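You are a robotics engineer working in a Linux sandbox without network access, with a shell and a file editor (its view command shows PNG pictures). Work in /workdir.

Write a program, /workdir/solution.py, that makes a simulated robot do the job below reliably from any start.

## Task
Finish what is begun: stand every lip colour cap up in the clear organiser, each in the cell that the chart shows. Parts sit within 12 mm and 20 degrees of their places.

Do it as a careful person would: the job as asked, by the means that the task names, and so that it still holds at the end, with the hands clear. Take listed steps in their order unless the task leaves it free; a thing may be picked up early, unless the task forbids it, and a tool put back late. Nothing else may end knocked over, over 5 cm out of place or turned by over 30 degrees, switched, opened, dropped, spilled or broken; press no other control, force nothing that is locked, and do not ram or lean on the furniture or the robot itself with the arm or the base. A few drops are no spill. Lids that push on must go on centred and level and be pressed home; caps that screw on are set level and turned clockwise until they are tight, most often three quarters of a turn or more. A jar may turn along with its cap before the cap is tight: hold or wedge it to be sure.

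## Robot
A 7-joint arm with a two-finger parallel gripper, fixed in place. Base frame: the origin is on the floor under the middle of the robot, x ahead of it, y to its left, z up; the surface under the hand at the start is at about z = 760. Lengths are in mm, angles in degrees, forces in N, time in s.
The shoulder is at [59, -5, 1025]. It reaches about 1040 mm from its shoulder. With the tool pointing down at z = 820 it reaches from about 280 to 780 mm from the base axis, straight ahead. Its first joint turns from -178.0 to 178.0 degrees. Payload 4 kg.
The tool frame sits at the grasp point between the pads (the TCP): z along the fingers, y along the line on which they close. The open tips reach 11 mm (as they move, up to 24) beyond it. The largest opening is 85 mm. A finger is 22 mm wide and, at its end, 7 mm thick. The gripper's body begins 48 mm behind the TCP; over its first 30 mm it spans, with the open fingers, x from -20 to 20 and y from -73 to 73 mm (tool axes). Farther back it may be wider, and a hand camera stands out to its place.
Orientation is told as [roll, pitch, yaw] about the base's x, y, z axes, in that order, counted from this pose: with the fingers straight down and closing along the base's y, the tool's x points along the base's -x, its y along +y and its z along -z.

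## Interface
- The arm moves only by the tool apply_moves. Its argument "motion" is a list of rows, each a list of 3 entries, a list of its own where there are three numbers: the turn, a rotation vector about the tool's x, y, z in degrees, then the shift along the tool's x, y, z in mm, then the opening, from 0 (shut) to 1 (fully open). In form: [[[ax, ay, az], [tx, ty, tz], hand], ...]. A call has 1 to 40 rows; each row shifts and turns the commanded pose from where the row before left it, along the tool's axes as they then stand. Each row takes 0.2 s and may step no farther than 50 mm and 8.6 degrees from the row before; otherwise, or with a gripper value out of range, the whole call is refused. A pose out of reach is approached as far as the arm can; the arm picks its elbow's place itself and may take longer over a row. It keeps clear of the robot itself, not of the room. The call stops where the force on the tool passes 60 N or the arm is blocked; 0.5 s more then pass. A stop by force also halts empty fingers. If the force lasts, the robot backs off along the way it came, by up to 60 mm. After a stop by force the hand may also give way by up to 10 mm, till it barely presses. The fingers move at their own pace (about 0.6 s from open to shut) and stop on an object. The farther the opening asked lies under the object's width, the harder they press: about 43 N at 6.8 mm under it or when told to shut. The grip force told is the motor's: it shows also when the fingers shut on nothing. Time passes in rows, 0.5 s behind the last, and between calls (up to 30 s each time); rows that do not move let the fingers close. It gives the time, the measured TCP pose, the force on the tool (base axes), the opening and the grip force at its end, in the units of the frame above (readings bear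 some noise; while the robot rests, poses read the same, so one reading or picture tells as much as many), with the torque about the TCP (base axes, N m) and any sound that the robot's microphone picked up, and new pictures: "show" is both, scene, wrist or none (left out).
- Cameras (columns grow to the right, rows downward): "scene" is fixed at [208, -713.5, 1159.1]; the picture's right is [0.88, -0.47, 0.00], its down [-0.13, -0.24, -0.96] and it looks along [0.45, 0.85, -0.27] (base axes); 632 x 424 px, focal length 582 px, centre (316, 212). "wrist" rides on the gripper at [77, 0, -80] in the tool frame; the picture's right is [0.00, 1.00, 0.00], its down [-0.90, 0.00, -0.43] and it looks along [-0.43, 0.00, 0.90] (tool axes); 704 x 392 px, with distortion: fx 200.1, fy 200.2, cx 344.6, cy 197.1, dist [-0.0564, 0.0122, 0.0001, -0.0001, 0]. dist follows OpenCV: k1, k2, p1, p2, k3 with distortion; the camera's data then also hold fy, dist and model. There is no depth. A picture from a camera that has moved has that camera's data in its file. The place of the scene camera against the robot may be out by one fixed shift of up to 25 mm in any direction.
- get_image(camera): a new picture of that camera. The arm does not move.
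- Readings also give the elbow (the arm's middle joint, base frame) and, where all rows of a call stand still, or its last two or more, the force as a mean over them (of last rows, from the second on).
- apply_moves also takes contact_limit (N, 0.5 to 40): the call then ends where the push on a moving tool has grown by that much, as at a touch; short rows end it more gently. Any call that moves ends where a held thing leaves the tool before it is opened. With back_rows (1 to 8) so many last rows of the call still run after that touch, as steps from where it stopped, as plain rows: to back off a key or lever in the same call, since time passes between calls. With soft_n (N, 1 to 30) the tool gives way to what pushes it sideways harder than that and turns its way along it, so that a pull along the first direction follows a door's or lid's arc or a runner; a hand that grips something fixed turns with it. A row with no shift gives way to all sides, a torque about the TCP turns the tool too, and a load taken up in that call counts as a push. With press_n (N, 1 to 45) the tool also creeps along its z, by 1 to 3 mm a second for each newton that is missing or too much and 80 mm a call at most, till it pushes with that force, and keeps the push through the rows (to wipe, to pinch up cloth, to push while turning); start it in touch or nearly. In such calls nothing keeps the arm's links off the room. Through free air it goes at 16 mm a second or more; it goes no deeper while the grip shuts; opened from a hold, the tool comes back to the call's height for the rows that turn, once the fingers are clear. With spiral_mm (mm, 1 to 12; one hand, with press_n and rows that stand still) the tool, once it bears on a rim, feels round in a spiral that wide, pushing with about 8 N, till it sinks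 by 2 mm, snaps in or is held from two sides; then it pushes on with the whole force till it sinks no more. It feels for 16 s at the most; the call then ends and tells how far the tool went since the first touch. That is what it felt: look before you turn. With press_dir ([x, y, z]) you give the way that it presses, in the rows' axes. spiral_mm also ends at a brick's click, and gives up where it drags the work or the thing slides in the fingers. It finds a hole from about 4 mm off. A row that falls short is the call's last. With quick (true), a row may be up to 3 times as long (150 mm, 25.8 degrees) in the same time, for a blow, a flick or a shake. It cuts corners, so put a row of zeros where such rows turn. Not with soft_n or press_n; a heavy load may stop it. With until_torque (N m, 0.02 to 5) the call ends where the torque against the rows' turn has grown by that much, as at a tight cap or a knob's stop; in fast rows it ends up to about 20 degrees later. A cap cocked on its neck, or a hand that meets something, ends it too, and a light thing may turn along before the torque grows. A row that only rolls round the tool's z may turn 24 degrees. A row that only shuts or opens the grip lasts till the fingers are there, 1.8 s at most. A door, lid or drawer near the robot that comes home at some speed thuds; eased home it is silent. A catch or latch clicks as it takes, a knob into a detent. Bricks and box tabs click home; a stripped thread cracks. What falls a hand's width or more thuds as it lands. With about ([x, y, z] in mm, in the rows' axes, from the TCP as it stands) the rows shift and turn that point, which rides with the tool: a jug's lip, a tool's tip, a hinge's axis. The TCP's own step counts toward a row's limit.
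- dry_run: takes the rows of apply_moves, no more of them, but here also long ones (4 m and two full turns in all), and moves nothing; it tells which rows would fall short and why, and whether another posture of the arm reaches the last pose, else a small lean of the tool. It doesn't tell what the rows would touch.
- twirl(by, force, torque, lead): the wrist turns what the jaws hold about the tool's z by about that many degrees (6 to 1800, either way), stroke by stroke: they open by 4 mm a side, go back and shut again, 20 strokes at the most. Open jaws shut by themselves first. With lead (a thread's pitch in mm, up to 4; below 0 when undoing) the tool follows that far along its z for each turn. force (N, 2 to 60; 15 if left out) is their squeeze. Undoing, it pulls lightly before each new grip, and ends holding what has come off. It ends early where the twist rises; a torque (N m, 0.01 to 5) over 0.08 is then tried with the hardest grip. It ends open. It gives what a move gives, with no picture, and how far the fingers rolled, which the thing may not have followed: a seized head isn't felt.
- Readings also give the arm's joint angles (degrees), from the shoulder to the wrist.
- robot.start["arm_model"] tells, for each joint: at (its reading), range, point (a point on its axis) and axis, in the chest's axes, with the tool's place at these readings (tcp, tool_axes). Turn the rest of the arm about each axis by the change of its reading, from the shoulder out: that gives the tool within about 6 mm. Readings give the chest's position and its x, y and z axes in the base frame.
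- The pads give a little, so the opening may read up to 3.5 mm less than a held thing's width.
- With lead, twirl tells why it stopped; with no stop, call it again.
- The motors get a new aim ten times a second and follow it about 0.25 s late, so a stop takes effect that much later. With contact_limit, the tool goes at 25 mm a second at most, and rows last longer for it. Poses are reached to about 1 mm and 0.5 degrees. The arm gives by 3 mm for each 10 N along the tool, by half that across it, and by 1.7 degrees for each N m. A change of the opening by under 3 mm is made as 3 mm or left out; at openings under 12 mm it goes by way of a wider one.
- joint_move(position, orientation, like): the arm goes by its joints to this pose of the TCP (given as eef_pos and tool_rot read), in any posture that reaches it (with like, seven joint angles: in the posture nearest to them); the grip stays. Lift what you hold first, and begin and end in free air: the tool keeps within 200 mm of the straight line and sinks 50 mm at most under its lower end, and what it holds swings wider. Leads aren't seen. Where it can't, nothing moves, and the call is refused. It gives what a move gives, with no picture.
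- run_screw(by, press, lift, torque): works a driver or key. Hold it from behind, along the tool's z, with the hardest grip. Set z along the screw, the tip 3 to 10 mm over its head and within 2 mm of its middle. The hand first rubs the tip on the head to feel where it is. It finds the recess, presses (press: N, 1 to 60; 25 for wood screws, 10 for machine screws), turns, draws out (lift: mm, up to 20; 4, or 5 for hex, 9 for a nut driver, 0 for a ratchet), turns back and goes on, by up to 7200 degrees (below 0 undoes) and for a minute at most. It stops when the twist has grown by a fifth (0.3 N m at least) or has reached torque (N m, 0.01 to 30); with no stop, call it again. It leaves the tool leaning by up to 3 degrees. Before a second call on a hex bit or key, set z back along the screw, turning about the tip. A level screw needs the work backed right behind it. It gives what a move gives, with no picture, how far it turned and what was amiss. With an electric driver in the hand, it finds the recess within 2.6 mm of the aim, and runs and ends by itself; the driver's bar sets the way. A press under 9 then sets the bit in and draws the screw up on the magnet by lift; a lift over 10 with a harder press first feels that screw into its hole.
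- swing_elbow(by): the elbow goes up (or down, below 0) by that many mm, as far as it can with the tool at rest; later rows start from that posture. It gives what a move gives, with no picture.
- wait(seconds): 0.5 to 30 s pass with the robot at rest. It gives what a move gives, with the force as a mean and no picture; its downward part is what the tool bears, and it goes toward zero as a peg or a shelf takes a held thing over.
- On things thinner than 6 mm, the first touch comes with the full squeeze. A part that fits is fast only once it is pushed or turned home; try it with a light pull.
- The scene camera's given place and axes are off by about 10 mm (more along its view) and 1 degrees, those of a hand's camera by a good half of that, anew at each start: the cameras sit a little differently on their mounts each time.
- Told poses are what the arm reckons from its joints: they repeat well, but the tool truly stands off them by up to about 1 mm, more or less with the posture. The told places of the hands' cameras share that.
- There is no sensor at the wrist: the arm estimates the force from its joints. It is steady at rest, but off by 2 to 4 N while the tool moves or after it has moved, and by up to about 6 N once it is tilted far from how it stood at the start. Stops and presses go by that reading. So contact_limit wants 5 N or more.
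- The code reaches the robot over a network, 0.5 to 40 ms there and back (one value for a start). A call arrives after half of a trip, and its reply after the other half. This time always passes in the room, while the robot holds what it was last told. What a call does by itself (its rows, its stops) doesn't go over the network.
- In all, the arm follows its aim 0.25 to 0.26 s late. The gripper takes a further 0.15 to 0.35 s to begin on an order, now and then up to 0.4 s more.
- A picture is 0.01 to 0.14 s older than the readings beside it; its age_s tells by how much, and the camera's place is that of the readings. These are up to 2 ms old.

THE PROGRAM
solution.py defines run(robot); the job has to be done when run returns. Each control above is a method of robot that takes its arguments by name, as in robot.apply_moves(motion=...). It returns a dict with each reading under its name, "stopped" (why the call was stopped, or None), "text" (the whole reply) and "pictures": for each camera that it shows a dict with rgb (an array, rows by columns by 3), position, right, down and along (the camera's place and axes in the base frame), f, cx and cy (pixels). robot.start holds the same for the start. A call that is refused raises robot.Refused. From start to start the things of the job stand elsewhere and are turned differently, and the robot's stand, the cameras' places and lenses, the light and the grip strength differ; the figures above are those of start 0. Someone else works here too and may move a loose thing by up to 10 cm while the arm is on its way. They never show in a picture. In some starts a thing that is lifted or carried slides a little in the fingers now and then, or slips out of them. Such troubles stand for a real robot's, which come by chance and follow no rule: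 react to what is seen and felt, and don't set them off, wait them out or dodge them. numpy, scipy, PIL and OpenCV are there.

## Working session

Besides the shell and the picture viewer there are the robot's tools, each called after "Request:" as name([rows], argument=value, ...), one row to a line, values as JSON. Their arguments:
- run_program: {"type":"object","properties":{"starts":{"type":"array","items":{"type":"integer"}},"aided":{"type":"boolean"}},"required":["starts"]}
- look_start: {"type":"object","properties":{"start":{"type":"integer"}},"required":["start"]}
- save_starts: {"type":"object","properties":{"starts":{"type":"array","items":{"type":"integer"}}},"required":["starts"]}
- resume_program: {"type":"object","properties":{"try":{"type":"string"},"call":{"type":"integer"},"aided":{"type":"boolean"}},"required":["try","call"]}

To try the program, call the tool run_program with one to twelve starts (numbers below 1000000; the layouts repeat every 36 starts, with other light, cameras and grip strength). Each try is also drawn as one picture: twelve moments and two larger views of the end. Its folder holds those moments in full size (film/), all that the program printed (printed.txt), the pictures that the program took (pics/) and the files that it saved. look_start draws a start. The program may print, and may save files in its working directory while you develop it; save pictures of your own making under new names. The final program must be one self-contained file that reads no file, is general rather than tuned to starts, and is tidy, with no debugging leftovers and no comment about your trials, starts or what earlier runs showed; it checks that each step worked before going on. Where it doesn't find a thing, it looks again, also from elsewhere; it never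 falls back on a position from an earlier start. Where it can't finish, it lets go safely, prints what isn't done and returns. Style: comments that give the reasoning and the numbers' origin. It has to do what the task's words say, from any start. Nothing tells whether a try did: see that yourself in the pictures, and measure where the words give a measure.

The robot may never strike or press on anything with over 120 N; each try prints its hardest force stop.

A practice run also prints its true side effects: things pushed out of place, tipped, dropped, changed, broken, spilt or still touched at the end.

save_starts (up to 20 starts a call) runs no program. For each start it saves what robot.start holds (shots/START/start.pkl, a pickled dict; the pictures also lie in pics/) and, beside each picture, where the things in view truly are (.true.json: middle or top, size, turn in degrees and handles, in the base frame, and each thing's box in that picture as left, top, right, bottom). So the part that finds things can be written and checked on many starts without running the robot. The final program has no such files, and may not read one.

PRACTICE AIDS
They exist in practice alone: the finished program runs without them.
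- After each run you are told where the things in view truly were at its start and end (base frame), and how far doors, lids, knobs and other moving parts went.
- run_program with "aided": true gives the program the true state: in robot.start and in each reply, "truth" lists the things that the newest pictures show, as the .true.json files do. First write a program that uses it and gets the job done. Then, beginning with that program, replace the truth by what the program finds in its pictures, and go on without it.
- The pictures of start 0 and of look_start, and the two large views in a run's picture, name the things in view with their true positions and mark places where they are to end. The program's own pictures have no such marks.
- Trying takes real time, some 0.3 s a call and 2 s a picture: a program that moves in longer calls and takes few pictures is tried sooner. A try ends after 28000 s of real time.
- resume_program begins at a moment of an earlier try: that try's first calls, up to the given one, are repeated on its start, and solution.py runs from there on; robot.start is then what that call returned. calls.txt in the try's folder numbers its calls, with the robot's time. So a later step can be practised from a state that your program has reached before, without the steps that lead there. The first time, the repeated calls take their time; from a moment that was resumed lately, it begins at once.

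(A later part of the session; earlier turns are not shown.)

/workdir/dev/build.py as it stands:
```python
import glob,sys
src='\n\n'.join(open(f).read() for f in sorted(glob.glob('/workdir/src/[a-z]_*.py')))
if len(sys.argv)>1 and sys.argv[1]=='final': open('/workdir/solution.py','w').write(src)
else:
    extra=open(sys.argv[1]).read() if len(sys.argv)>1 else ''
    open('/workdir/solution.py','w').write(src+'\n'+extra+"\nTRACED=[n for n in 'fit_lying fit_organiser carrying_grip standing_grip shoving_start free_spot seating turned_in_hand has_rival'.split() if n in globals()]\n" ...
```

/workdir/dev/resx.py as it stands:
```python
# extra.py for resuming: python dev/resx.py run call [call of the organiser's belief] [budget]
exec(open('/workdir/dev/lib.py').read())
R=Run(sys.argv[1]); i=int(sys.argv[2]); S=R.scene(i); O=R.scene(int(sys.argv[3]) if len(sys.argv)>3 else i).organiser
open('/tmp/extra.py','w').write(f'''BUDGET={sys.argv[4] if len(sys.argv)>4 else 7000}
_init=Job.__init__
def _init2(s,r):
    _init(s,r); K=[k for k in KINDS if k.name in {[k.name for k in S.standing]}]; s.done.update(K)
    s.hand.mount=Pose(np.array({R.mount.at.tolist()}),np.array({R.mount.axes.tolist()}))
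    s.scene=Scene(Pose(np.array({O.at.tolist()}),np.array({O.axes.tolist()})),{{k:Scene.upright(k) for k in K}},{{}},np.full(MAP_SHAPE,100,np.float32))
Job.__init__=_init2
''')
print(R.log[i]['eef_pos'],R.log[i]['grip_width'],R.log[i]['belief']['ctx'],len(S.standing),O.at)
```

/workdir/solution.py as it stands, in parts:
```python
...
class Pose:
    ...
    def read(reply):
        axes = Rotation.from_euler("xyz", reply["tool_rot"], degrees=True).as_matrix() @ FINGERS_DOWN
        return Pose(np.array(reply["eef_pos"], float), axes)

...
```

```bash
cd /workdir; cat src/k_job.py
```

```text
# ---------------------------------------------------------------- the job

# From these places (x, y at z = 975) the hand camera sees the whole work area at least three times.
SURVEY = [(520, -190), (680, -190), (680, 0), (520, 0), (520, 190), (680, 190), (560, 380)]
FRONT_EDGE = [(375, 330), (375, 150), (375, -30), (375, -210)]      # for tubes that have rolled toward the robot
OTHER_VIEWS = [(0, 0), (25, -70), (-20, 70)]        # shifts of all these places, for looking again
# Places in the organiser's frame, over its tallest tube, from which the camera looks into and between the rows.
CELL_VIEWS = np.array([(-40, 60, 220), (-60, 0, 220), (-40, -60, 220)])
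REST = Pose(np.array([450.0, 0.0, 1060.0]), attitude(0))
# When to give up. A tube usually takes two picks; a search or a cell that does not take it counts as a setback.
MOST_EFFORT, SETBACK, MOST_MISHAPS = 20, 5, 45


def stands(match):
    """Whether a tube shows in the cell where it was sought; an empty cell or another tube rates lower."""
    return match.score > 0.78 and match.outline > 0.75 and match.share > 0.15


def stands_well(match):
    """The task allows 20 degrees, and the lean is measured to about 5."""
    return stands(match) and match.tube.lean < 15


def is_amiss(match):
    """Whether a tube is plainly gone from its cell, or askew in it. A weak match alone tells little: the tube may be
    half hidden, or a mirror like the square silver one."""
    return match.share > 1 and (match.score < 0.6 or stands(match) and match.tube.lean > 18)


class Job:
    def __init__(self, robot):
        self.hand = Hand(robot)
        self.arm = self.hand.arm
        self.scene = None
        self.unsure = True      # the scene has to be surveyed before the next step
        self.views = []         # of the last survey
        self.located = False    # the last close look found the organiser in order
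        self.done = set()       # the kinds that were seen standing in their cells
        self.failed = []        # poses of grips that did not work
        self.doubts = collections.Counter()
        self.effort = collections.Counter()
        self.mishaps = 0
        self.shifts = itertools.cycle(OTHER_VIEWS)

    def heeds(self, doubt, kind, most):
        """Whether to act on a doubt that a picture raises. Light or a tube's print can mislead a check in the same
        way again and again, so it is heeded only so often; touch and the opening still guard the next step."""
        self.doubts[doubt, kind] += 1
        return self.doubts[doubt, kind] <= most

    def survey(self):
        """Look over the whole table, with an empty hand, and map it anew."""
        hand = self.hand
        places = np.add(SURVEY + FRONT_EDGE if self.scene else SURVEY, next(self.shifts))
        stops = [Pose(np.array([x, y, 975.0]), attitude(180, 20)) for x, y in places]
        if self.scene:
            hand.travel(self.scene, stops[0])
        else:       # the arm starts high over everything
            hand.swing(stops[0], self.arm.posture(stops[0], hand.joints)[0], longest=math.inf)
        self.views = views = []
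        for stop in stops:
            hand.slide(85, stop, show="wrist")
            views.append(hand.view())
        if not self.scene:
            if not (mount := calibrate_mount(views)):
                raise Mishap("the hand camera does not show the fingers clearly")
            hand.mount = mount
            for view in views:
                view.mount_at(mount)
        guess = guess_organiser([(view, view.open_sky) for view in views])
        scene = self.scene or Scene(guess, {kind: Scene.upright(kind) for kind in BEGUN}, {}, None)
        score, organiser = scene.locate(views, [scene.organiser] + beside(guess, (0, -CELL_PITCH, CELL_PITCH)))
        # The chart's grid rates up to 0.8. The organiser rates 1.35 or more while it is nearly empty; well filled,
        # it hides its rims from these views and may rate higher a cell beside its place, up to 1.15.
        if score > (1.15 if self.located else 0.95):
            self.located &= organiser.near(scene.organiser, 4, 2)       # what moved it may have toppled tubes
            scene.organiser = organiser
        elif not self.scene:
            raise Mishap("the organiser is not in sight")
        if not self.scene:      # the score has borne out the begun row
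            self.done.update(BEGUN)
        elif not self.located:
            self.inspect()
        scene.map_table(views)
        self.scene, self.unsure = scene, False

    def inspect(self):
        """Look at the organiser from three sides, for work on one tube may have knocked others. Returns the views."""
        hand, scene, views = self.hand, self.scene, []
        for place in CELL_VIEWS:
            hand.travel(scene, Pose(scene.organiser.to_base(place), attitude(0, -25)), 85, show="wrist")
            views.append(hand.view())
        self.relocate(views)
        self.done -= {kind for kind in self.done if is_amiss(scene.find_upright(views, kind, cell_of(kind)))}
        return views

    def relocate(self, views):
        """Update the organiser's pose from close views. It may also rate well a cell's width or half of it beside
        its true place, so a move is believed only at the rating that is usual for so many tubes in it."""
        scene = self.scene
        score, organiser = scene.locate(views, [scene.organiser])
        if score < 1.3:
            twists = (0, -5, 5) if score < 0.9 else (0,)
            score, organiser = scene.locate(views, beside(scene.organiser, np.arange(-36, 37, 6), twists))
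        self.located = score > (0.9 if organiser.near(scene.organiser, 3, 2) else 1.35 - 0.012 * len(scene.standing))
        if not self.located:
            raise Mishap("the organiser is no longer where it was")
        scene.organiser = organiser

    def refit(self, view, tube):
        """Update the tube and its neighbours from a close view."""
        scene, sights = self.scene, [self.scene.sight(view)]

        def find(tube, least_share):
            for reach in (3, 18):
                match = fit_lying(sights, tube, reach)
                if match.share < least_share:
                    return tube
                # A tube rates 0.85 or more, even one that has rolled onto its print.
                if match.score > 0.83 and match.colour > 0.48 and match.outline > 0.6:
                    return match.tube
            return None

        for other in list(scene.lying.values()):
            if other is not tube and tube.distance(other.surface()).min() < 20:
                scene.lying[other.kind] = find(other, 0.6) or other
        found = find(tube, 0.3)
        if not found and self.heeds("gone", tube.kind, 2):
            raise Mishap(f"{tube.kind.name} is no longer where it was")
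        scene.lying[tube.kind] = found or tube
        return found or tube

    def aim(self, tube, grip, plan):
        """Look at the tube from over the grip and plan the grip afresh, until the plan holds. Returns the tube,
        the grip or None, and the last view."""
        hand, scene = self.hand, self.scene
        for _ in range(3):
            above = grip.pose.moved(HOVER * UP)
            wide = next((width for width in (85, 50) if hand_room(scene, above, width) > 2 * AMPLE), grip.opening + 6)
            hand.travel(scene, above, wide, show="wrist")
            view = hand.view()
            tube = self.refit(view, tube)
            grip = plan(tube, grip)
            if grip is None or grip.pose.moved(HOVER * UP).near(above, 30, 26):
                break
        return tube, grip, view

    def take(self, tube, grip):
        """Grip the lying tube and lift it."""
        hand, scene, above = self.hand, self.scene, grip.pose.moved(HOVER * UP)
        hand.travel(scene, above, grip.opening, grip.pose.moved(26 * UP))
        hand.slide(grip.pose, step=4.5, contact_limit=10)
        if hand.pose.at[2] > grip.pose.at[2] + 3:
            # The finger tips have landed on tubes. Opened with a light push, they roll the neighbours apart.
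            shift, wide = parting(scene, hand.pose, grip.opening)
            hand.slide(hand.pose.moved(shift - 3 * UP), wide, above.moved(shift), step=6)
            trouble = f"{tube.kind.name} was hemmed in"
        else:
            hand.slide(turned_aside(scene, tube, hand.pose, grip), 0)
            above = hand.pose.moved(HOVER * UP)
            if abs(hand.opening - tube.kind.width) < 1.2:       # the opening reads true to 0.3 mm
                del scene.lying[tube.kind]
                hand.held, hand.origin = in_hand(tube, hand.pose), hand.pose
                hand.slide(above, step=25, show="wrist")
                return
            hand.slide(max(grip.opening, hand.opening + 4), above)
            trouble = f"the fingers did not shut on {tube.kind.name}"
        self.failed.append(grip.pose)
        raise Mishap(trouble)

    def shove(self, tube):
        """Push the lying tube out lengthwise; where it ends up has to be seen."""
        hand, scene = self.hand, self.scene

        def plan(tube, _=None):
            return shoving_start(scene, self.arm, tube)

        if start := plan(tube):
            tube, start, _ = self.aim(tube, start, plan)
        if not start:       # what the hand can't get at may be a mere likeness, so the tube is sought elsewhere
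            del scene.lying[tube.kind]
            return
        way = tube.axis * np.sign((tube.middle - start.pose.at) @ tube.axis)
        hand.travel(scene, start.pose.moved(HOVER * UP), 0, start.pose.moved(26 * UP))
        self.unsure = True
        hand.slide(start.pose, start.pose.moved(SHOVE * way), step=4.5, contact_limit=8)
        hand.slide(hand.pose.moved(HOVER * UP))

    def lay_down(self):
        """Lay the held tube on a free spot, or else back where it was taken."""
        hand, scene, held = self.hand, self.scene, self.hand.held
        for second_try in (False, True):
            spot = free_spot(scene, self.arm, held, hand.origin, self.failed) or hand.origin
            hand.travel(scene, spot.moved(HOVER * UP), spot.moved(22 * UP))
            hand.slide(spot, step=4, contact_limit=10)
            tube = held.seen_from(hand.pose)
            scene.lying[held.kind] = lying(held.kind, *tube.middle[:2], bearing(tube.axis))
            if hand.pose.at[2] < spot.at[2] + 6:
                break
            # Either something lies there, or, if it happens again, the tube hangs low in the fingers.
            self.unsure = True
        hand.held = None
        hand.slide(held.kind.width + 10, spot.moved(HOVER * UP))

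    def has_turned(self, where, most):
        """Whether the last picture shows that the tube has turned in the fingers since it was taken."""
        turned = turned_in_hand(self.hand.view())
        if turned and self.heeds(f"turned {where}", turned.kind, most):
            self.hand.held = turned
            return True
        return False

    def blocked(self, kind):
        self.effort[kind] += SETBACK
        self.located = False
        return Mishap(f"something is in the way of {kind.name} at its cell")

    def insert(self):
        """Stand the held tube in its cell. It stays in the hand if it has turned there or does not go in."""
        hand, scene, held = self.hand, self.scene, self.hand.held
        kind, depth = held.kind, cell_depth(cell_of(held.kind)[0])
        if self.has_turned("over the table", 1):
            return
        if not (seat := seating(scene, held)):
            raise self.blocked(kind)
        lift, shift = seat
        stages = hand.approach(scene, placing_pose(scene, held, depth + 22))
        hand.slide(hand.pose, show="wrist")
        if self.has_turned("on its way", 3):
            return
        hand.slide(*stages, show="wrist")
        self.relocate([hand.view()])
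        try:
            for nudge in ((0, 0), (1.5, 0), (-1.5, 0), (0, 1.5), (0, -1.5)):
                pose = placing_pose(scene, held, 0, shift).moved(scene.organiser.axes[:, :2] @ nudge)
                hand.slide(pose.moved((depth + 15) * UP), pose.moved(lift * UP), step=3, contact_limit=6)
                if hand.pose.at[2] - pose.at[2] < depth - 6:        # past the lowest rim
                    hand.held = None
                    break
                hand.slide(pose.moved((depth + 22) * UP), show="wrist")
                if self.has_turned("over its cell", 2):
                    return
            else:
                raise self.blocked(kind)
        finally:
            if not hand.held:       # also if it has slipped out, so close over the cell
                scene.standing[kind] = Tube(kind, cell_floor(*cell_of(kind)) + [0, shift, 0], UP)
        hand.slide(kind.width + 3.5, hand.pose.moved(35 * UP), show="wrist")
        match = scene.find_upright([hand.view()], kind, cell_of(kind))
        if stands_well(match) or match.share < 0.5:     # behind a filled row, having felt it go in has to do
            self.done.add(kind)

    def take_out(self, tube, depth):
        """Draw a tube (in the organiser's frame) that stands askew or in a wrong place up along its axis, if the
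        fingers get at it."""
        hand, kind, scene = self.hand, tube.kind, self.scene.without(tube.kind)
        on_table = lying(kind, *scene.organiser.at[:2], 180)
        level_grip = slanting_pose(on_table, slant_for(scene, self.arm, kind), grip_depth(scene, kind))
        held = in_hand(on_table, level_grip)
        spot, pose = free_spot(scene, self.arm, held, level_grip), holding_pose(scene, held, tube)
        along, opening = scene.organiser.axes @ tube.axis, kind.width + (7 if depth else 20)
        if not spot or nearest(scene.standing_tubes(), pose.to_base(hand_points(opening))).min() < -2:
            raise Mishap(f"{kind.name} stands wrongly, out of the fingers' reach")
        hand.travel(self.scene, pose.moved(45 * along), opening)
        hand.slide(pose, step=4, contact_limit=8)
        if hand.pose.near(pose, 4, 5):
            hand.slide(0)
            if abs(hand.opening - kind.width) < 1.2:
                self.scene.standing.pop(kind, None)
                hand.held, hand.origin = held, spot
                hand.slide(pose.moved((depth + 22) * along), step=15)
                return
        hand.slide(opening, pose.moved(45 * along))
        raise Mishap(f"the fingers did not shut on {kind.name}")

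    def search(self, kind):
        """Look for a tube that is neither known to stand well nor seen lying: on end on the table, then in its own
        cell, then in the empty ones."""
        scene = self.scene
        if kind not in scene.standing:
            stray = scene.find_stray(self.views, kind)
            if stands(stray) and stray.colour > 0.5 and self.heeds("on end", kind, 2):
                self.unsure = True      # it may stand on its cap
                self.take_out(Tube(kind, np.r_[stray.tube.foot[:2], TABLE], UP).relative_to(scene.organiser), 0)
                return
        views = self.inspect()
        match, cell = scene.find_upright(views, kind, cell_of(kind)), cell_of(kind)
        if not stands(match):
            match, cell = max(((scene.find_upright(views, kind, cell), cell)
                               for cell in map(cell_of, scene.without(kind).to_do())),
                              key=lambda option: stands(option[0]) * option[0].score)
        if not stands(match):
            scene.standing.pop(kind, None)
            raise Mishap(f"{kind.name} is not in sight")
        scene.standing[kind] = match.tube.relative_to(scene.organiser)
        if cell == cell_of(kind) and stands_well(match):
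            self.done.add(kind)
        else:
            self.take_out(scene.standing[kind], cell_depth(cell[0]))

    def advance(self, kind):
        """One pick toward standing this kind in its cell: of the tube itself, or of one that hems it in."""
        scene, arm = self.scene, self.arm
        tube, slant, depth = scene.lying[kind], slant_for(scene, arm, kind), grip_depth(scene, kind)

        def slanting(tube, _=None):
            grip = standing_grip(scene, arm, tube, slant, depth)
            if grip and grip.room > 2 and not any(grip.pose.near(pose, 12, 16) for pose in self.failed):
                return grip
            return None

        def carrying(tube, planned=None):
            biases = [(pose, 2.5) for pose in self.failed] + ([(planned.pose, -0.7)] if planned else [])
            return carrying_grip(scene, arm, tube, biases)

        def gap(other):
            return tube.distance(other.surface()).min()

        if grip := slanting(tube):
            tube, grip, view = self.aim(tube, grip, slanting)
            if grip and has_rival([scene.sight(view)], tube, scene.to_do()) and self.heeds("mistaken", kind, 2):
                self.failed.append(grip.pose)       # so it is first moved to where it can be seen on its own
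                raise Mishap(f"{kind.name} looks like another from close by")
            if grip:
                self.take(tube, grip)
                self.insert()
            return
        options = [(grip.cost, grip, tube)] if (grip := carrying(tube)) else []
        if not grip or grip.cost > 3.5:
            options += [(max(grip.cost, 2.5) + 1 + gap(other) / 10, grip, other) for other in scene.lying.values()
                        if other is not tube and gap(other) < 25 and (grip := carrying(other))]
        if not options:
            self.shove(tube)
            return
        _, grip, tube = min(options, key=lambda option: option[0])
        tube, grip, _ = self.aim(tube, grip, carrying)
        if grip:
            self.take(tube, grip)

    def next_kind(self):
        """Back rows first, so that the hand leans over empty cells; short before long, so that it clears neighbours."""
        kinds = [kind for kind in KINDS if kind not in self.done and self.effort[kind] < MOST_EFFORT]
        return min(kinds, key=lambda kind: (-cell_of(kind)[0], kind.length), default=None)

    def next_step(self):
        if not (kind := self.next_kind()):
            return
        if kind in self.scene.lying:
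            self.effort[kind] += 1
            self.advance(kind)
            return
        self.effort[kind] += SETBACK
        try:
            self.search(kind)
        except Mishap:
            if self.effort[kind] >= MOST_EFFORT:        # it may be in its cell unseen: keep clear of that
                self.scene.standing.setdefault(kind, Scene.upright(kind))
            raise

    def attempt(self, step):
        """Do one step, with an empty hand and a true map to begin with."""
        try:
            if self.hand.held:
                self.lay_down()
            if self.unsure:
                self.survey()
            step()
        except (Mishap, self.hand.robot.Refused) as mishap:
            print(f"Looking again: {mishap}.")
            self.unsure = True
            self.mishaps += 1

    def work(self):
        for _ in range(2):      # a tube that had to be left may be free once the others are done
            self.effort.clear()
            while self.next_kind() and self.mishaps < MOST_MISHAPS:
                self.attempt(self.next_step)
            self.attempt(self.inspect)
            if len(self.done) == len(KINDS):
                break
        self.unsure = not self.scene
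        self.attempt(lambda: self.hand.travel(self.scene, REST))
        left = [kind.name for kind in KINDS if kind not in self.done]
        print("Not seen standing in its cell: " + "; ".join(left) if left else "All lip colours stand in their cells.")


def run(robot):
    Job(robot).work()
```

```bash
cd /workdir; cat src/j_hand.py src/h_grips.py; cat dev/harness.py
```

```text
# ---------------------------------------------------------------- moving

class Mishap(Exception):
    """Things are not as they were thought to be: a tube has gone, slipped out or is in the way."""


class Hand:
    """The arm's controls, and what the gripper holds."""

    def __init__(self, robot):
        self.robot, self.reply = robot, robot.start
        self.arm = Arm(robot.start)
        self.mount = NOMINAL_MOUNT
        self.order = 85.0       # the opening last asked for
        self.held = None        # the tube between the fingers, in the tool frame
        self.origin = None      # a pose at which it lies on the table

    @property
    def pose(self):
        return Pose.read(self.reply)

    @property
    def joints(self):
        return np.array(self.reply["joint angles"])

    @property
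    def opening(self):
        return self.reply["grip_width"]

    def view(self):
        """The picture that came with the last move."""
        return View(self.reply["pictures"]["wrist"], self.pose, self.opening, self.mount, self.held)

    def take_reply(self, reply):
        """Keep the readings, and notice a lost tube: the pads give by 3.5 mm at most."""
        self.reply = reply
        if self.held and self.opening < self.held.kind.width - 4.5:
            name, self.held = self.held.kind.name, None
            raise Mishap(f"{name} slipped out of the fingers")

    @property
    def stopped_in_vain(self):
        """The robot also stops, one call late, for a tube that is already known to be out of the fingers."""
        return "left the tool" in (self.reply["stopped"] or "") and not self.held

    def slide(self, *stages, step=45.0, **options):
        """Go in straight lines through poses; a number among them sets the opening. Only a move with a
        contact_limit may be stopped on its way."""
        rows, pose = [], self.pose
        for stage in stages:
            if isinstance(stage, Pose):
                for after in pose.steps_to(stage, step, 7):
                    twist = Rotation.from_matrix(pose.axes.T @ after.axes).as_rotvec(degrees=True)
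                    rows.append([twist.tolist(), pose.to_own(after.at).tolist(), self.order / 85])
                    pose = after
            else:
                self.order = float(stage)
            rows.append([[0, 0, 0], [0, 0, 0], self.order / 85])        # the arm lags by a row, and would cut corners
        for first in range(0, len(rows), 40):
            self.take_reply(self.robot.apply_moves(motion=rows[first:first + 40], **options))
            if self.reply["stopped"]:
                if self.stopped_in_vain:
                    self.slide(*stages, step=step, **options)
                elif "contact_limit" not in options:
                    raise Mishap("the arm was stopped on its way")
                return

    def swing(self, pose, joints, longest=75.0):
        """Go by the joints. The robot promises its path only to 200 mm and may refuse a long one, so the way is
        cut into legs along the straight line between the two postures."""
        first = self.joints
        legs = math.ceil(np.linalg.norm(joints - first) / longest + 1e-6)
        for leg, via in enumerate(np.linspace(first, joints, legs + 1)[1:], 1):
            stop = pose if leg == legs else self.arm.forward(via)[0]
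            orientation = Rotation.from_matrix(stop.axes @ FINGERS_DOWN).as_euler("xyz", degrees=True)
            try:
                self.take_reply(self.robot.joint_move(position=stop.at.tolist(), orientation=orientation.tolist(),
                                                      like=via.tolist()))
            except self.robot.Refused:
                if longest < 20:
                    raise Mishap("the arm finds no way") from None
                self.swing(stop, via, np.linalg.norm(via - self.joints) / 1.9)
            if self.stopped_in_vain:
                self.swing(stop, via)
            if self.reply["stopped"]:
                raise Mishap("the arm was stopped on its way")

    def approach(self, scene, target):
        """Go, clear of everything, to where slides lead on to the target, and return their stages."""
        narrow = [38] if self.opening > 42 else []      # the open hand is 146 mm wide
        route = Route(scene, self.arm, 38 if narrow else self.opening, self.held, target)
        if self.pose.near(target, 70, 30) and route.can_slide(self.pose, target):
            return [*narrow, target]
        for _ in range(3):
            if not (way := route.plan(self.pose, self.joints)):
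                break
            up, joints, down = way
            self.slide(*narrow, *up)
            # In slides the arm places its elbow as it likes, so the swing is checked anew.
            if (stops := route.swing_stops(self.joints, joints)) is not None:
                for via in stops:
                    self.swing(self.arm.forward(via)[0], via)
                self.swing(down[0], joints)
                return down[1:] or down
        raise Mishap("the arm finds no way")

    def travel(self, scene, target, *further, **options):
        """Go to the target and slide on through further stages."""
        self.slide(*self.approach(scene, target), *further, **options)
# ---------------------------------------------------------------- choosing grips

AMPLE = 3.0     # more room than this is worth nothing: tubes are located and poses reached to about 1 mm
FINGER_GAPS = np.array([4.0, 3, 2, 1, 0, -1, -2, -3, -4])
HOVER = 45.0    # over a grip: the finger tips are clear of all lying tubes
SHOVE = 70.0    # the fingers' stroke, which moves a tube by about 55 mm
SLANT = 28.0    # between the fingers and a tube that is to be stood up: any less and the wrist meets the table


@dataclass
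class Grip:
    pose: Pose
    opening: float      # on the way down
    room: float         # the least room anywhere; below 0 the fingers have to wedge tubes apart
    cost: float


def grip_pose(tube, axes, station, floor_gap):
    """The TCP's pose with the middle between the finger tips at this distance from the tube's foot, and the
    pads' lowest corner floor_gap over the table."""
    width = tube.kind.width
    drop = PAD_HALF_WIDTH * abs(axes[2, 0]) + (width / 2 + 3 + PAD_THICKNESS) * abs(axes[2, 1])
    tips = tube.at(station)
    rise = np.cross(tube.axis, axes[:, 1])
    tips = tips + rise * (TABLE + floor_gap + drop - tips[2]) / rise[2]
    return Pose(tips - tip_reach(width) * axes[:, 2], axes)


def finger_gaps(scene, tube, pose):
    """For each finger the gap to the tube that leaves it most room, and the least room of the two."""
    gaps, rooms = [], []
    for pad, side in zip(finger_parts(round(tube.kind.width)), (1, -1)):
        points = pose.to_base(pad[pad[:, 2] > 0]) + side * FINGER_GAPS[:, None, None] * pose.axes[:, 1]
        room = np.minimum(nearest([tube, *scene.lying.values()], points, room_beside),
                          scene.from_organiser(points) - 1).min(axis=1)
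        best = np.minimum(room, AMPLE + 0.5).argmax()
        gaps.append(FINGER_GAPS[best])
        rooms.append(room[best])
    return gaps, min(rooms)


def hand_room(scene, pose, opening):
    """Room for all of the hand but its pads; -inf where it would touch what has to stay as it is. Nothing here
    overhangs, so the way straight down is free if its end is. The fingers' sloping backs may push lying tubes
    aside. The outlines of the furniture and of the hand's body are rough, so they get wider margins."""
    parts = [pose.to_base(part) for part in finger_parts(round(opening)) + [HAND_BODY]]
    backs, links, body, points = map(np.concatenate, (parts[2:4], parts[4:-1], parts[-1:], parts))
    tubes, organiser = nearest(scene.standing_tubes(), points).min(), scene.from_organiser(points).min()
    furniture, table = scene.from_furniture(points).min(), min(links[:, 2].min(), body[:, 2].min()) - TABLE
    # The chart leans back by 0.44 mm for each mm of height. Most of that is counted on where no grip is roomier.
    receded = points - np.outer(0.35 * (points[:, 2] - TABLE) * (points[:, 0] < 880), level(0))
    if min(tubes - 4, organiser - 1.5, scene.from_furniture(receded).min() - 3, table - 2) < 0:
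        return -math.inf
    loose = min(nearest(scene.lying.values(), part).min() - margin
                for part, margin in ((backs, -5), (links, 3), (body, 9)))
    return min(tubes - 4, 2 * organiser - 4, furniture / 5, table - 3, loose)


def contact_length(tube, pose):
    """How long a stretch of the tube's axis lies between the pads."""
    x, _, z = pose.to_own(tube.at(np.arange(0.5, tube.kind.length))).T
    return ((abs(x) < PAD_HALF_WIDTH) & (z < tip_reach(tube.kind.width) - 1)).sum()


def best_grip(scene, arm, tube, options):
    """The roomiest and plainest grip among (cost, pose) options, each centred on the tube; None if the hand
    gets to none of them."""
    scene, best = scene.without(tube.kind), None
    scene.lying = {kind: other for kind, other in scene.lying.items() if math.dist(other.middle, tube.middle) < 320}
    for cost, pose in sorted(options, key=lambda option: option[0]):
        if best and cost >= best.cost:
            break
        (left, right), room = finger_gaps(scene, tube, pose)
        if best and cost + AMPLE - room >= best.cost:
            continue
        pose, opening = pose.moved((left - right) / 2 * pose.axes[:, 1] * [1, 1, 0]), tube.kind.width + left + right
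        postures = [arm.posture(pose.moved(lift * UP)) for lift in (0, HOVER)]
        if None in postures:
            continue
        room = min(room, hand_room(scene, pose, opening), AMPLE)
        cost += AMPLE - room + 0.2 * max(awkwardness for _, awkwardness in postures)
        if cost < (best.cost if best else math.inf):
            best = Grip(pose, opening, room, cost)
    return best


def carrying_grip(scene, arm, tube, biases=()):
    """A grip from above, anywhere along the tube, to move it to a free spot. Each (pose, cost) of the biases adds
    its cost to the grips that are like it."""
    half, options = tube.kind.length / 2, []
    for along, flip, pitch, roll in itertools.product(np.linspace(-half, half, 15), (0, 180),
                                                      (0, -12, 12, -25, 25, -36, 36), (0, -10, 10, -18, 18)):
        pose = grip_pose(tube, attitude(bearing(tube.axis) + flip, pitch, roll), half + along, floor_gap=1.2)
        contact = contact_length(tube, pose)
        if contact >= 8:
            cost = 0.6 * (along / half) ** 2 + 0.012 * abs(pitch) + 0.15 * max(0, 16 - contact)
            cost += (0.02 if tube.kind.square else 0.009) * roll ** 2       # it grips high, or tips a square tube
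            options.append((cost + sum(extra for other, extra in biases if pose.near(other, 12, 16)), pose))
    return best_grip(scene, arm, tube, options)


def turned_aside(scene, tube, pose, grip):
    """The pose, turned a little about the finger tips if the shutting fingers then swing the tube away from its
    neighbours rather than into them. One that is struck may roll off the table."""
    others, tips = scene.without(tube.kind), pose.to_base(tip_reach(tube.kind.width) * UP)
    levers = tube.surface() - tips

    def crowding(twist):
        return np.maximum(5 - others.from_things(tips + levers @ twist.T), 0) @ np.linalg.norm(levers, axis=1)

    twist = min(turn("z", [0, 2, -2, 4, -4]), key=crowding)
    turned = Pose(tips + twist @ (pose.at - tips), twist @ pose.axes)
    return turned if hand_room(others, turned, grip.opening) > min(grip.room, 0) - 1 else pose


def parting(scene, pose, opening):
    """How far the fingers can open at this pose to part lying tubes, as (shift of the hand before that, opening).
    Within two tubes and a finger's stroke (52 mm) of the organiser the hand first draws away from it: pushed
    through the tubes in between, it would jolt and topple those that stand in it."""
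    side, tips = unit(pose.axes[:, 1] * [1, 1, 0]), pose.to_base(tip_reach(opening) * UP)
    gaps = scene.from_organiser(tips + np.outer([-1, 1], side) * (opening / 2 + PAD_THICKNESS))
    away = side * np.sign(gaps[1] - gaps[0]) * (gaps.min() < 52)
    for stroke in (16, 11, 6):
        shift, wide = (stroke + 3) * away, opening + 2 * stroke
        if hand_room(replace(scene, lying={}), pose.moved(shift), wide) > -math.inf:
            return shift, wide
    return np.zeros(3), opening


def shoving_start(scene, arm, tube):
    """Where the shut fingers come down to push the tube along its axis, toward the roomier side. That brings one
    end out from beside whatever leaves no room for a grip. None if they get at neither end."""
    scene, side, options = scene.without(tube.kind), tube.sides()[0], []
    fixed, pads = replace(scene, lying={}), np.concatenate(finger_parts(0)[:2])
    for way, yaw, lean, aside in itertools.product((tube.axis, -tube.axis), range(0, 360, 90),
                                                   (0, -18, 18, -27, 27, -36, 36), np.arange(-9, 10, 1.5)):
        axes = Rotation.from_rotvec(lean * way, degrees=True).as_matrix() @ attitude(bearing(way) + yaw)
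        start = Pose(tube.middle - (tube.kind.length / 2 + 22) * way + aside * side - tip_reach(0) * axes[:, 2], axes)
        start = start.moved((TABLE + 1.5 - start.to_base(pads)[:, 2].min()) * UP)
        bite = -tube.distance(start.moved(35 * way).to_base(pads)).min()
        if bite > 2 and nearest(scene.lying.values(), start.to_base(pads)).min() > 2:
            ahead = tube.middle + np.outer(tube.kind.length / 2 + np.array([30, 55]), way)
            # There is more room toward the robot: the organiser is low there, and the chart far.
            freedom = min(scene.from_organiser(ahead).mean(), scene.from_furniture(ahead).min(), 40) - 15 * way[0]
            options.append((abs(lean) / 20 - freedom / 5 - bite, start, way))
    for cost, start, way in sorted(options, key=lambda option: option[0]):
        path = [start.moved(HOVER * UP), *(start.moved(distance * way) for distance in np.linspace(0, SHOVE, 8))]
        if all(hand_room(fixed, pose, 0) > -math.inf and arm.posture(pose) for pose in path):
            return Grip(start, 0, 0, cost)
    return None


def slanting_pose(tube, slant, depth):
    """The pose of a low grip from behind the cap, with the tips' middle this deep under the top of the cap."""
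    return grip_pose(tube, attitude(bearing(tube.axis), 90 - slant), tube.kind.length - depth, floor_gap=0.6)


def standing_grip(scene, arm, tube, slant, depth):
    return best_grip(scene, arm, tube, [(0, slanting_pose(tube, slant, depth))])


def grip_depth(scene, kind):
    """How deep under the top of the cap to grip a tube that is to be stood up: deep is safer, above all for long
    tubes, but the fingers should end up beside little more than the tops of its neighbours in the row."""
    tube = scene.upright(kind)
    tops = [other.top[2] for other in scene.standing.values() if np.linalg.norm(other.foot - tube.foot) < 26]
    return np.clip(tube.top[2] - max(tops, default=0) + 5, 16 if kind.length > 95 else 13, 21)


def holding_pose(scene, held, tube):
    """The TCP's pose at which the held tube (tool frame) is this one in the organiser (its own frame). The hand
    leans toward the robot, over the rows that are still empty."""
    slant = math.degrees(math.atan2(-held.axis[0], -held.axis[2]))
    lean = Rotation.align_vectors(tube.axis, UP)[0].as_matrix()
    axes = scene.organiser.axes @ lean @ attitude(0, -slant)
    return Pose(scene.organiser.to_base(tube.foot) - axes @ held.foot, axes)


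def placing_pose(scene, held, lift=0.0, shift=0.0):
    """The TCP's pose that stands the held tube in its cell, lift over the floor and shifted to the left."""
    return holding_pose(scene, held, Tube(held.kind, cell_floor(*cell_of(held.kind)) + [0, shift, lift], UP))


def in_hand(tube, pose):
    """The tube in the tool frame once the fingers have shut on it at this pose, which centres it between them."""
    own = tube.relative_to(pose)
    axis = unit(own.axis * [1, 0, 1])
    station = -own.foot @ own.axis
    return Tube(tube.kind, own.at(station) * [1, 0, 1] - station * axis, axis)


def slant_for(scene, arm, kind):
    """The steeper the hand stands at a near cell, the less the arm has to fold."""
    tube = lying(kind, 0, 0, 0)
    for slant in (SLANT, 26, 24, 23):
        held = in_hand(tube, slanting_pose(tube, slant, 17))
        if all(arm.posture(placing_pose(scene, held, lift)) for lift in (0, HOVER)):
            break
    return slant


def free_spot(scene, arm, held, origin, failed=()):
    """The TCP's pose that lays the tube, taken at the pose origin, down where a slanting grip has ample room and
    is none of the failed ones, or else merely clear of everything; None if there is no such spot. The cap points
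    roughly at the robot, for a plain posture, unless the arm can't turn it that far with this grip."""
    kind, heading = held.kind, bearing(origin.axes @ held.axis)
    slant, depth = slant_for(scene, arm, kind), grip_depth(scene, kind)
    spots = []
    for x, y in itertools.product(range(470, 741, 15), range(-400, 561, 15)):
        spots += [(math.dist((x, y), origin.at[:2]) / 500 + abs(math.hypot(x, y) - 700) / 100 + abs(twist) / 60,
                   lying(kind, x, y, bearing((x, y)) + 180 + twist)) for twist in (0, -25, 25, -50, 50, 180)]
    spots = [tube for _, tube in sorted(spots, key=lambda spot: spot[0])]
    cores = np.array([tube.at(np.linspace(0, kind.length, 6)) for tube in spots])
    clear = (scene.from_things(cores).min(axis=1) > 29) & (scene.from_furniture(cores).min(axis=1) > 60)
    clear &= scene.from_organiser(cores).min(axis=1) > 75       # it has yet to fill up

    def laying(tube):
        axes = turn("z", bearing(tube.axis) - heading) @ origin.axes
        return Pose(np.r_[(tube.middle - axes @ held.middle)[:2], origin.at[2]], axes)

    reached, fallback = (tube for tube in itertools.compress(spots, clear) if arm.posture(laying(tube))), None
    for tube in itertools.islice(reached, 1500):
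        pose, slanting = laying(tube), slanting_pose(tube, slant, depth)
        if any(slanting.near(other, 40, 30) for other in failed) or fallback and not arm.posture(slanting):
            continue
        if arm.posture(pose.moved(HOVER * UP)) and hand_room(scene, pose, kind.width + 8) > AMPLE:
            grip = standing_grip(scene, arm, tube, slant, depth)
            if grip and grip.room >= AMPLE and grip.cost < 0.3:
                return pose
            fallback = fallback or pose
    return fallback


def seating(scene, held):
    """(lift, shift) at which to let go of the held tube: as near the floor as the fingers get beside the
    neighbours, using the cell's play to the side if that helps, but at least 8 mm inside the cell. A tube that
    sinks the rest by itself stays upright, while one that an opening finger taps may not; so each finger is given
    2 mm to open and 2.5 mm for a neighbour that is off centre. None if the shut fingers would push one by 2 mm."""
    play = max(0.0, (CELL_WIDTH - held.kind.width) / 2 - 2)
    fingers, others = hand_points(held.kind.width + 9), scene.standing_tubes()
    options = list(itertools.product(np.arange(0.5, cell_depth(cell_of(held.kind)[0]) - 8, 1.5),
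                                     play * np.array([0, 0.5, -0.5, 1, -1])))
    rooms = np.minimum([nearest(others, placing_pose(scene, held, *option).to_base(fingers)).min()
                        for option in options], 1.5)
    return options[rooms.argmax()] if rooms.max() > -6.5 else None
import pickle,time,traceback
np.set_printoptions(suppress=True,precision=1,linewidth=250)
_T=open('trace.txt','a'); _LOG=[]; _EV=[]; _t0=time.time()
def trace(*a): print(*a,file=_T,flush=True)
def _s(x):
    if isinstance(x,Tube): return f'<{x.kind.name} {x.middle} h{bearing(x.axis):.1f} z{x.axis[2]:.2f}>'
    if isinstance(x,Kind): return x.name
    if isinstance(x,Pose): return f'P{x.at}{Rotation.from_matrix(x.axes@FINGERS_DOWN).as_euler("xyz",degrees=True)}'
    if isinstance(x,Grip): return f'G({_s(x.pose)} w{x.opening:.1f} room{x.room:.1f} cost{x.cost:.1f})'
    if isinstance(x,(tuple,list)): return '('+', '.join(_s(y) for y in x[:6])+')'
    if isinstance(x,(float,np.floating)): return '%.2f'%x
    if isinstance(x,(int,bool,str,np.bool_)) or x is None: return str(x)
    if isinstance(x,np.ndarray) and x.size<8: return str(x)
    return '.'
def _p(x):
    if isinstance(x,Tube): return ('T',x.kind.name,x.foot,x.axis)
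    if isinstance(x,Pose): return ('P',x.at,x.axes)
    if isinstance(x,(tuple,list)): return [_p(y) for y in x]
    if isinstance(x,dict): return [_p(y) for y in x.values()]
    return x if isinstance(x,(int,float,str,np.floating)) else None
class _Proxy:
    def __init__(s,r): s._r=r; s.start=r.start; s.Refused=r.Refused; s._rec(r.start,'start',{})
    def _rec(s,r,n,kw):
        c=dict(r); c.pop('text',0); c['pictures']={k:{**p,'rgb':cv2.imencode('.jpg',p['rgb'],[cv2.IMWRITE_JPEG_QUALITY,96,cv2.IMWRITE_JPEG_SAMPLING_FACTOR,cv2.IMWRITE_JPEG_SAMPLING_FACTOR_444])[1]} for k,p in (r.get('pictures') or {}).items()}
        j=_JOB[0] if _JOB else None
        if j and j.scene: c['belief']=dict(held=_p(j.hand.held),org=_p(j.scene.organiser),lying=_p(j.scene.lying),standing=_p(j.scene.standing),mount=_p(j.hand.mount),ctx=list(_CTX))
        c['call']=(n,kw); _LOG.append(c)
        trace('   #%d'%(len(_LOG)-1),n[:5],'w%.0f c%.0f'%(time.time()-_t0,r['clock']),r['eef_pos'],r['tool_rot'],'F',r['wrist_force'],'g',r['grip_width'],r['gripper_force'],'J',np.array(r['joint angles']).round().astype(int),'PIC' if c['pictures'] else '',('STOP '+r['stopped'][:110]) if r.get('stopped') else '',[ (k,r[k]) for k in r if 'sound' in k or 'heard' in k] or '')
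        return r
    def __getattr__(s,n):
        if time.time()-_t0>BUDGET or len(_LOG)>1500: raise _Over()
        f=getattr(s._r,n); return lambda **kw: s._rec(f(**kw),n,kw)
class _Over(BaseException): pass
BUDGET=globals().get('BUDGET',5000)
_JOB=[]; _CTX=[]
def _wrap(f,name,pre):
    def g(*a,**k):
        if name.startswith('Job') and not _JOB: _JOB.append(a[0])
        if pre: trace('>'*(1+len(_CTX)),name,' '.join(x for x in map(_s,a) if x!='.'))
        elif any(c in('Job.survey','free_spot','has_rival','Scene.locate') for c in _CTX) and name in('fit_lying','standing_grip','fit_organiser'): return f(*a,**k)
        _CTX.append(name); t=time.process_time()
        try: r=f(*a,**k)
        finally: _CTX.pop()
        if r is not None or not pre: trace(' '*(1+len(_CTX)),name,'->',_s(r),'%.1fs'%(time.process_time()-t))
        _EV.append((len(_LOG)-1,name,_p(a),_p(r)))
        return r
    return g
for _n in [n for n in vars(Job) if not n.startswith('_') and n not in('work','attempt','next_kind','next_step','blocked','has_turned','relocate','heeds')]: setattr(Job,_n,_wrap(getattr(Job,_n),'Job.'+_n,True))
for _n in ('locate','find_upright'): setattr(Scene,_n,_wrap(getattr(Scene,_n),'Scene.'+_n,False))
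Route.plan=_wrap(Route.plan,'Route.plan',False)
for _n in TRACED: globals()[_n]=_wrap(globals()[_n],_n,False)
_run=run; _print=print
def print(*a,**k):
    if 'file' not in k: trace('PRINT',*a)
    _print(*a,**k)
def run(robot):
    global _t0
    _t0=time.time()
    if 'KNOWN' in globals(): BEGUN.extend(k for k in KINDS if k.name in KNOWN)
    try: _run(_Proxy(robot))
    except _Over: print('DEV BUDGET OVER')
    except BaseException: trace(traceback.format_exc()); raise
    finally: pickle.dump((_LOG,_EV),open('log.pkl','wb'))
```

```bash
cd /workdir; grep -n -E "hemmed|PRINT" runs/029_start2044/trace.txt | head -40; grep -E "^\s+#(22[0-9]|29[5-9]|30[0-6]|32[5-9]) " runs/029_start2044/trace.txt | cut -c1-170; echo "BUDGET=8000" > /tmp/extra.py; python dev/build.py /tmp/extra.py; python -c "import ast;ast.parse(open('solution.py').read())"
```

```text
195:PRINT Looking again: short, black cap was hemmed in.
569:PRINT Looking again: red stripes was hemmed in.
609:PRINT Looking again: red stripes was hemmed in.
649:PRINT Looking again: red stripes was hemmed in.
688:PRINT Looking again: red stripes was hemmed in.
1390:PRINT All lip colours stand in their cells.
   #220 joint w900 c538 [613.8, -13.5, 1018.8] [-35.7, -15.1, 70.3] F [1.5, 0.9, 0.4] g 14.0 43.7 J [  9  14  14 110 -17  19 -97]   
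   #221 joint w905 c542 [565.7, -121.1, 1042.1] [0.0, -27.9, -0.9] F [1.2, -0.2, -0.3] g 14.0 43.6 J [  -5   12   16  101  -18   42 -150]   
   #222 apply w908 c543 [565.6, -121.0, 1042.0] [0.0, -27.9, -1.4] F [0.9, -0.3, -0.3] g 14.0 43.4 J [  -5   12   16  101  -18   42 -151] PIC  
   #223 apply w914 c544 [693.0, -147.9, 957.0] [-0.1, -28.2, -0.8] F [2.6, -0.7, 1.1] g 14.0 43.5 J [  -8   33   14   85  -26   38 -146] PIC  
   #224 apply w920 c548 [692.1, -149.8, 919.1] [-0.1, -28.2, -1.3] F [1.6, -2.6, -0.1] g 14.0 44.0 J [ -10   36   12   88  -28   32 -143]   
   #225 apply w923 c549 [692.9, -150.1, 954.3] [0.0, -28.0, -1.3] F [2.0, -1.0, 1.5] g 17.2 0.1 J [  -8   34   14   85  -26   38 -146] PIC  
   #226 apply w927 c552 [663.2, -143.4, 954.7] [0.0, -28.0, -1.4] F [3.1, 0.0, 1.0] g 17.2 0.1 J [  -9   30   12   92  -25   34 -145]   
   #227 joint w930 c556 [637.7, -173.3, 899.5] [-11.5, -8.0, 58.2] F [1.0, -0.6, 1.5] g 17.2 0.0 J [-16  38   7  82 -13  48 -94]   
   #228 joint w933 c559 [598.0, -225.1, 854.9] [0.0, 0.2, 112.7] F [2.1, -0.6, 0.3] g 17.2 0.0 J [-22  47   1  72  -1  62 -44]   
   #229 apply w937 c561 [626.9, -235.3, 830.6] [0.0, -0.4, 113.0] F [0.9, -0.9, 0.5] g 85.3 0.0 J [-22  52   1  64  -1  64 -43] PIC  
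   #295 apply w1151 c707 [374.8, -29.3, 975.6] [0.1, 20.2, -179.7] F [1.7, -0.3, 0.7] g 85.3 0.0 J [ 40 -11  42 132  11  36  -5] PIC  
   #296 apply w1154 c709 [375.5, -210.1, 975.9] [0.2, 19.9, -180.0] F [1.4, -0.4, 0.9] g 85.3 0.1 J [ 64 -18  96 121  10  41  29] PIC  
   #297 apply w1175 c723 [375.4, -209.9, 975.9] [0.3, 19.9, 180.0] F [1.4, -0.2, 0.9] g 37.7 0.3 J [ 64 -18  96 121  10  41  29]   
   #298 joint w1177 c725 [449.2, -224.2, 1078.9] [27.0, 2.7, -139.6] F [2.6, -0.6, 0.3] g 37.7 0.0 J [ 42   1  68 106  10  48  60]   
   #299 joint w1179 c727 [552.2, -192.1, 1010.9] [12.9, -17.4, -101.5] F [2.7, -1.3, 1.5] g 37.7 0.1 J [ 9 24 30 90  5 54 96]   
   #300 joint w1181 c730 [611.2, -162.9, 854.8] [0.0, 0.1, -65.9] F [1.9, -1.2, 1.0] g 37.7 0.1 J [-16  46   2  74  -1  61 132]   
   #301 apply w1184 c732 [609.9, -162.7, 830.9] [-0.1, 0.0, -65.8] F [1.7, -0.5, 1.0] g 84.8 0.2 J [-16  47   1  75  -1  57 132] PIC  
   #302 apply w1188 c735 [612.3, -163.7, 810.7] [-0.2, 0.0, -66.3] F [1.1, -0.1, 0.7] g 20.0 0.1 J [-16  49   1  76  -1  55 131]   
   #303 apply w1191 c737 [611.0, -163.6, 792.1] [0.6, 0.1, -66.8] F [-0.3, -1.4, 0.3] g 19.5 0.0 J [-17  50   1  77  -1  52 131]  STOP stopped in row 7: the force on the 
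   #304 apply w1198 c739 [611.6, -162.6, 829.7] [0.2, 0.0, -66.8] F [1.3, -0.7, 1.9] g 31.7 0.1 J [-16  48   0  75  -1  57 130]   
   #305 apply w1200 c740 [611.8, -162.9, 855.0] [0.2, 0.0, -66.8] F [1.9, -1.0, -0.5] g 31.7 0.2 J [-16  46   0  74   0  60 130]   
   #306 joint w1203 c743 [584.4, -213.8, 916.7] [7.1, 7.0, -122.7] F [1.7, -0.6, 0.1] g 31.7 0.0 J [-26  36  -1  82  -7  54  86]   
   #325 apply w1276 c794 [622.7, -189.0, 811.4] [0.0, 0.1, 111.4] F [0.2, -1.6, 1.1] g 26.5 0.1 J [-18  51   2  71  -1  58 -49]   
   #326 apply w1279 c796 [622.6, -189.9, 790.6] [-0.3, 0.2, 111.5] F [1.3, -0.8, 3.3] g 26.5 0.1 J [-18  53   2  72  -2  55 -49]  STOP stopped in row 7: the force on the 
   #327 apply w1285 c798 [622.4, -188.9, 830.2] [0.2, -0.1, 111.5] F [0.9, -1.9, 1.9] g 58.5 0.1 J [-18  50   2  70  -2  60 -49]   
   #328 apply w1289 c800 [622.7, -189.8, 855.5] [0.1, -0.1, 111.5] F [2.3, -1.2, 0.1] g 38.5 0.0 J [-18  48   2  68  -2  64 -49]   
   #329 joint w1291 c803 [571.2, -159.9, 928.5] [-8.1, 7.5, 144.6] F [2.4, -0.5, 0.2] g 38.5 0.1 J [-25  31  -6  89  -3  51 -13]   
```

```bash
cd /workdir; OMP_NUM_THREADS=1 python dev/resx.py 029_start2044 225 225 900; python dev/build.py /tmp/extra.py
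```

```text
[692.9, -150.1, 954.3] 17.2 ['Job.advance', 'Job.insert'] 12 [696.42 -86.06 760.  ]
```

Request:
resume_program(try="029_start2044", call=225, aided=true)

```text
start 2044: the program ran to its end; ended at 1225 s after 287 calls; force stops 0; side effects: none; picture: runs/030_start2044/film.png
truly, at the start (base frame, mm): clear lipstick organiser middle [697.0, -86.0, 791.0], turned -91.0 degrees; black lipstick middle [503.0, -89.0, 770.0], turned -145.0 degrees; pale pink lemon-print lip gloss middle [611.0, -91.0, 769.0], turned 76.0 degrees; lilac-cap lip gloss middle [619.0, -217.0, 769.0], turned 22.0 degrees; peach lemon-print lip gloss middle [698.0, -241.0, 769.0], turned -97.0 degrees; square pink lipstick middle [723.0, -286.0, 771.0], turned -78.0 degrees; gold-cap lip gloss middle [597.0, -308.0, 768.0], turned -81.0 degrees; crusted cream lip oil middle [683.0, 131.0, 768.0], turned 81.0 degrees; silver-cap lip gloss middle [638.0, -168.0, 768.0], turned 24.0 degrees; purple lip cream middle [581.0, -173.0, 768.0], turned -13.0 degrees; coral and pink lip tint middle [620.0, -35.0, 768.0], turned -161.0 degrees; flower-cap lip gloss middle [572.0, -26.0, 767.0], turned 19.0 degrees; red-striped lip tint middle [631.0, -196.0, 769.0], turned 24.0 degrees; crusted white lip tint middle [687.0, 112.0, 766.0], turned 82.0 degrees; clear pink lip gloss middle [709.0, -194.0, 768.0], turned -96.0 degrees; short pink black-cap lip gloss middle [672.0, 74.0, 768.0], turned 83.0 degrees
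truly, at the end (base frame, mm): clear lipstick organiser middle [697.0, -86.0, 791.0], turned -91.0 degrees; lilac-cap lip gloss middle [598.0, -254.0, 769.0], turned 68.0 degrees; peach lemon-print lip gloss middle [555.0, -346.0, 769.0], turned 58.0 degrees; square pink lipstick middle [723.0, -286.0, 771.0], turned -78.0 degrees; gold-cap lip gloss middle [597.0, -308.0, 768.0], turned -81.0 degrees; purple lip cream middle [686.0, -74.0, 808.0], turned -120.0 degrees; coral and pink lip tint middle [684.0, -98.0, 807.0], turned -91.0 degrees; flower-cap lip gloss middle [685.0, -125.0, 804.0], turned -92.0 degrees; red-striped lip tint middle [683.0, -148.0, 789.0], turned -91.0 degrees; long red black-cap lip gloss middle [710.0, -98.0, 813.0], turned -42.0 degrees; frosted-cap lip tint middle [708.0, -122.0, 824.0], turned -95.0 degrees; pink-cap lip gloss middle [707.0, -150.0, 825.0], turned -95.0 degrees; square beige lip gloss middle [736.0, -48.0, 831.0], turned -91.0 degrees; slim black lip gloss middle [734.0, -124.0, 832.0], turned -91.0 degrees; orange lip gloss middle [733.0, -149.0, 832.0], turned -91.0 degrees; peach lemon-print lip gloss cap middle [537.0, -335.0, 769.0], turned 58.0 degrees
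Looking again: red stripes was hemmed in.
DEV BUDGET OVER
```

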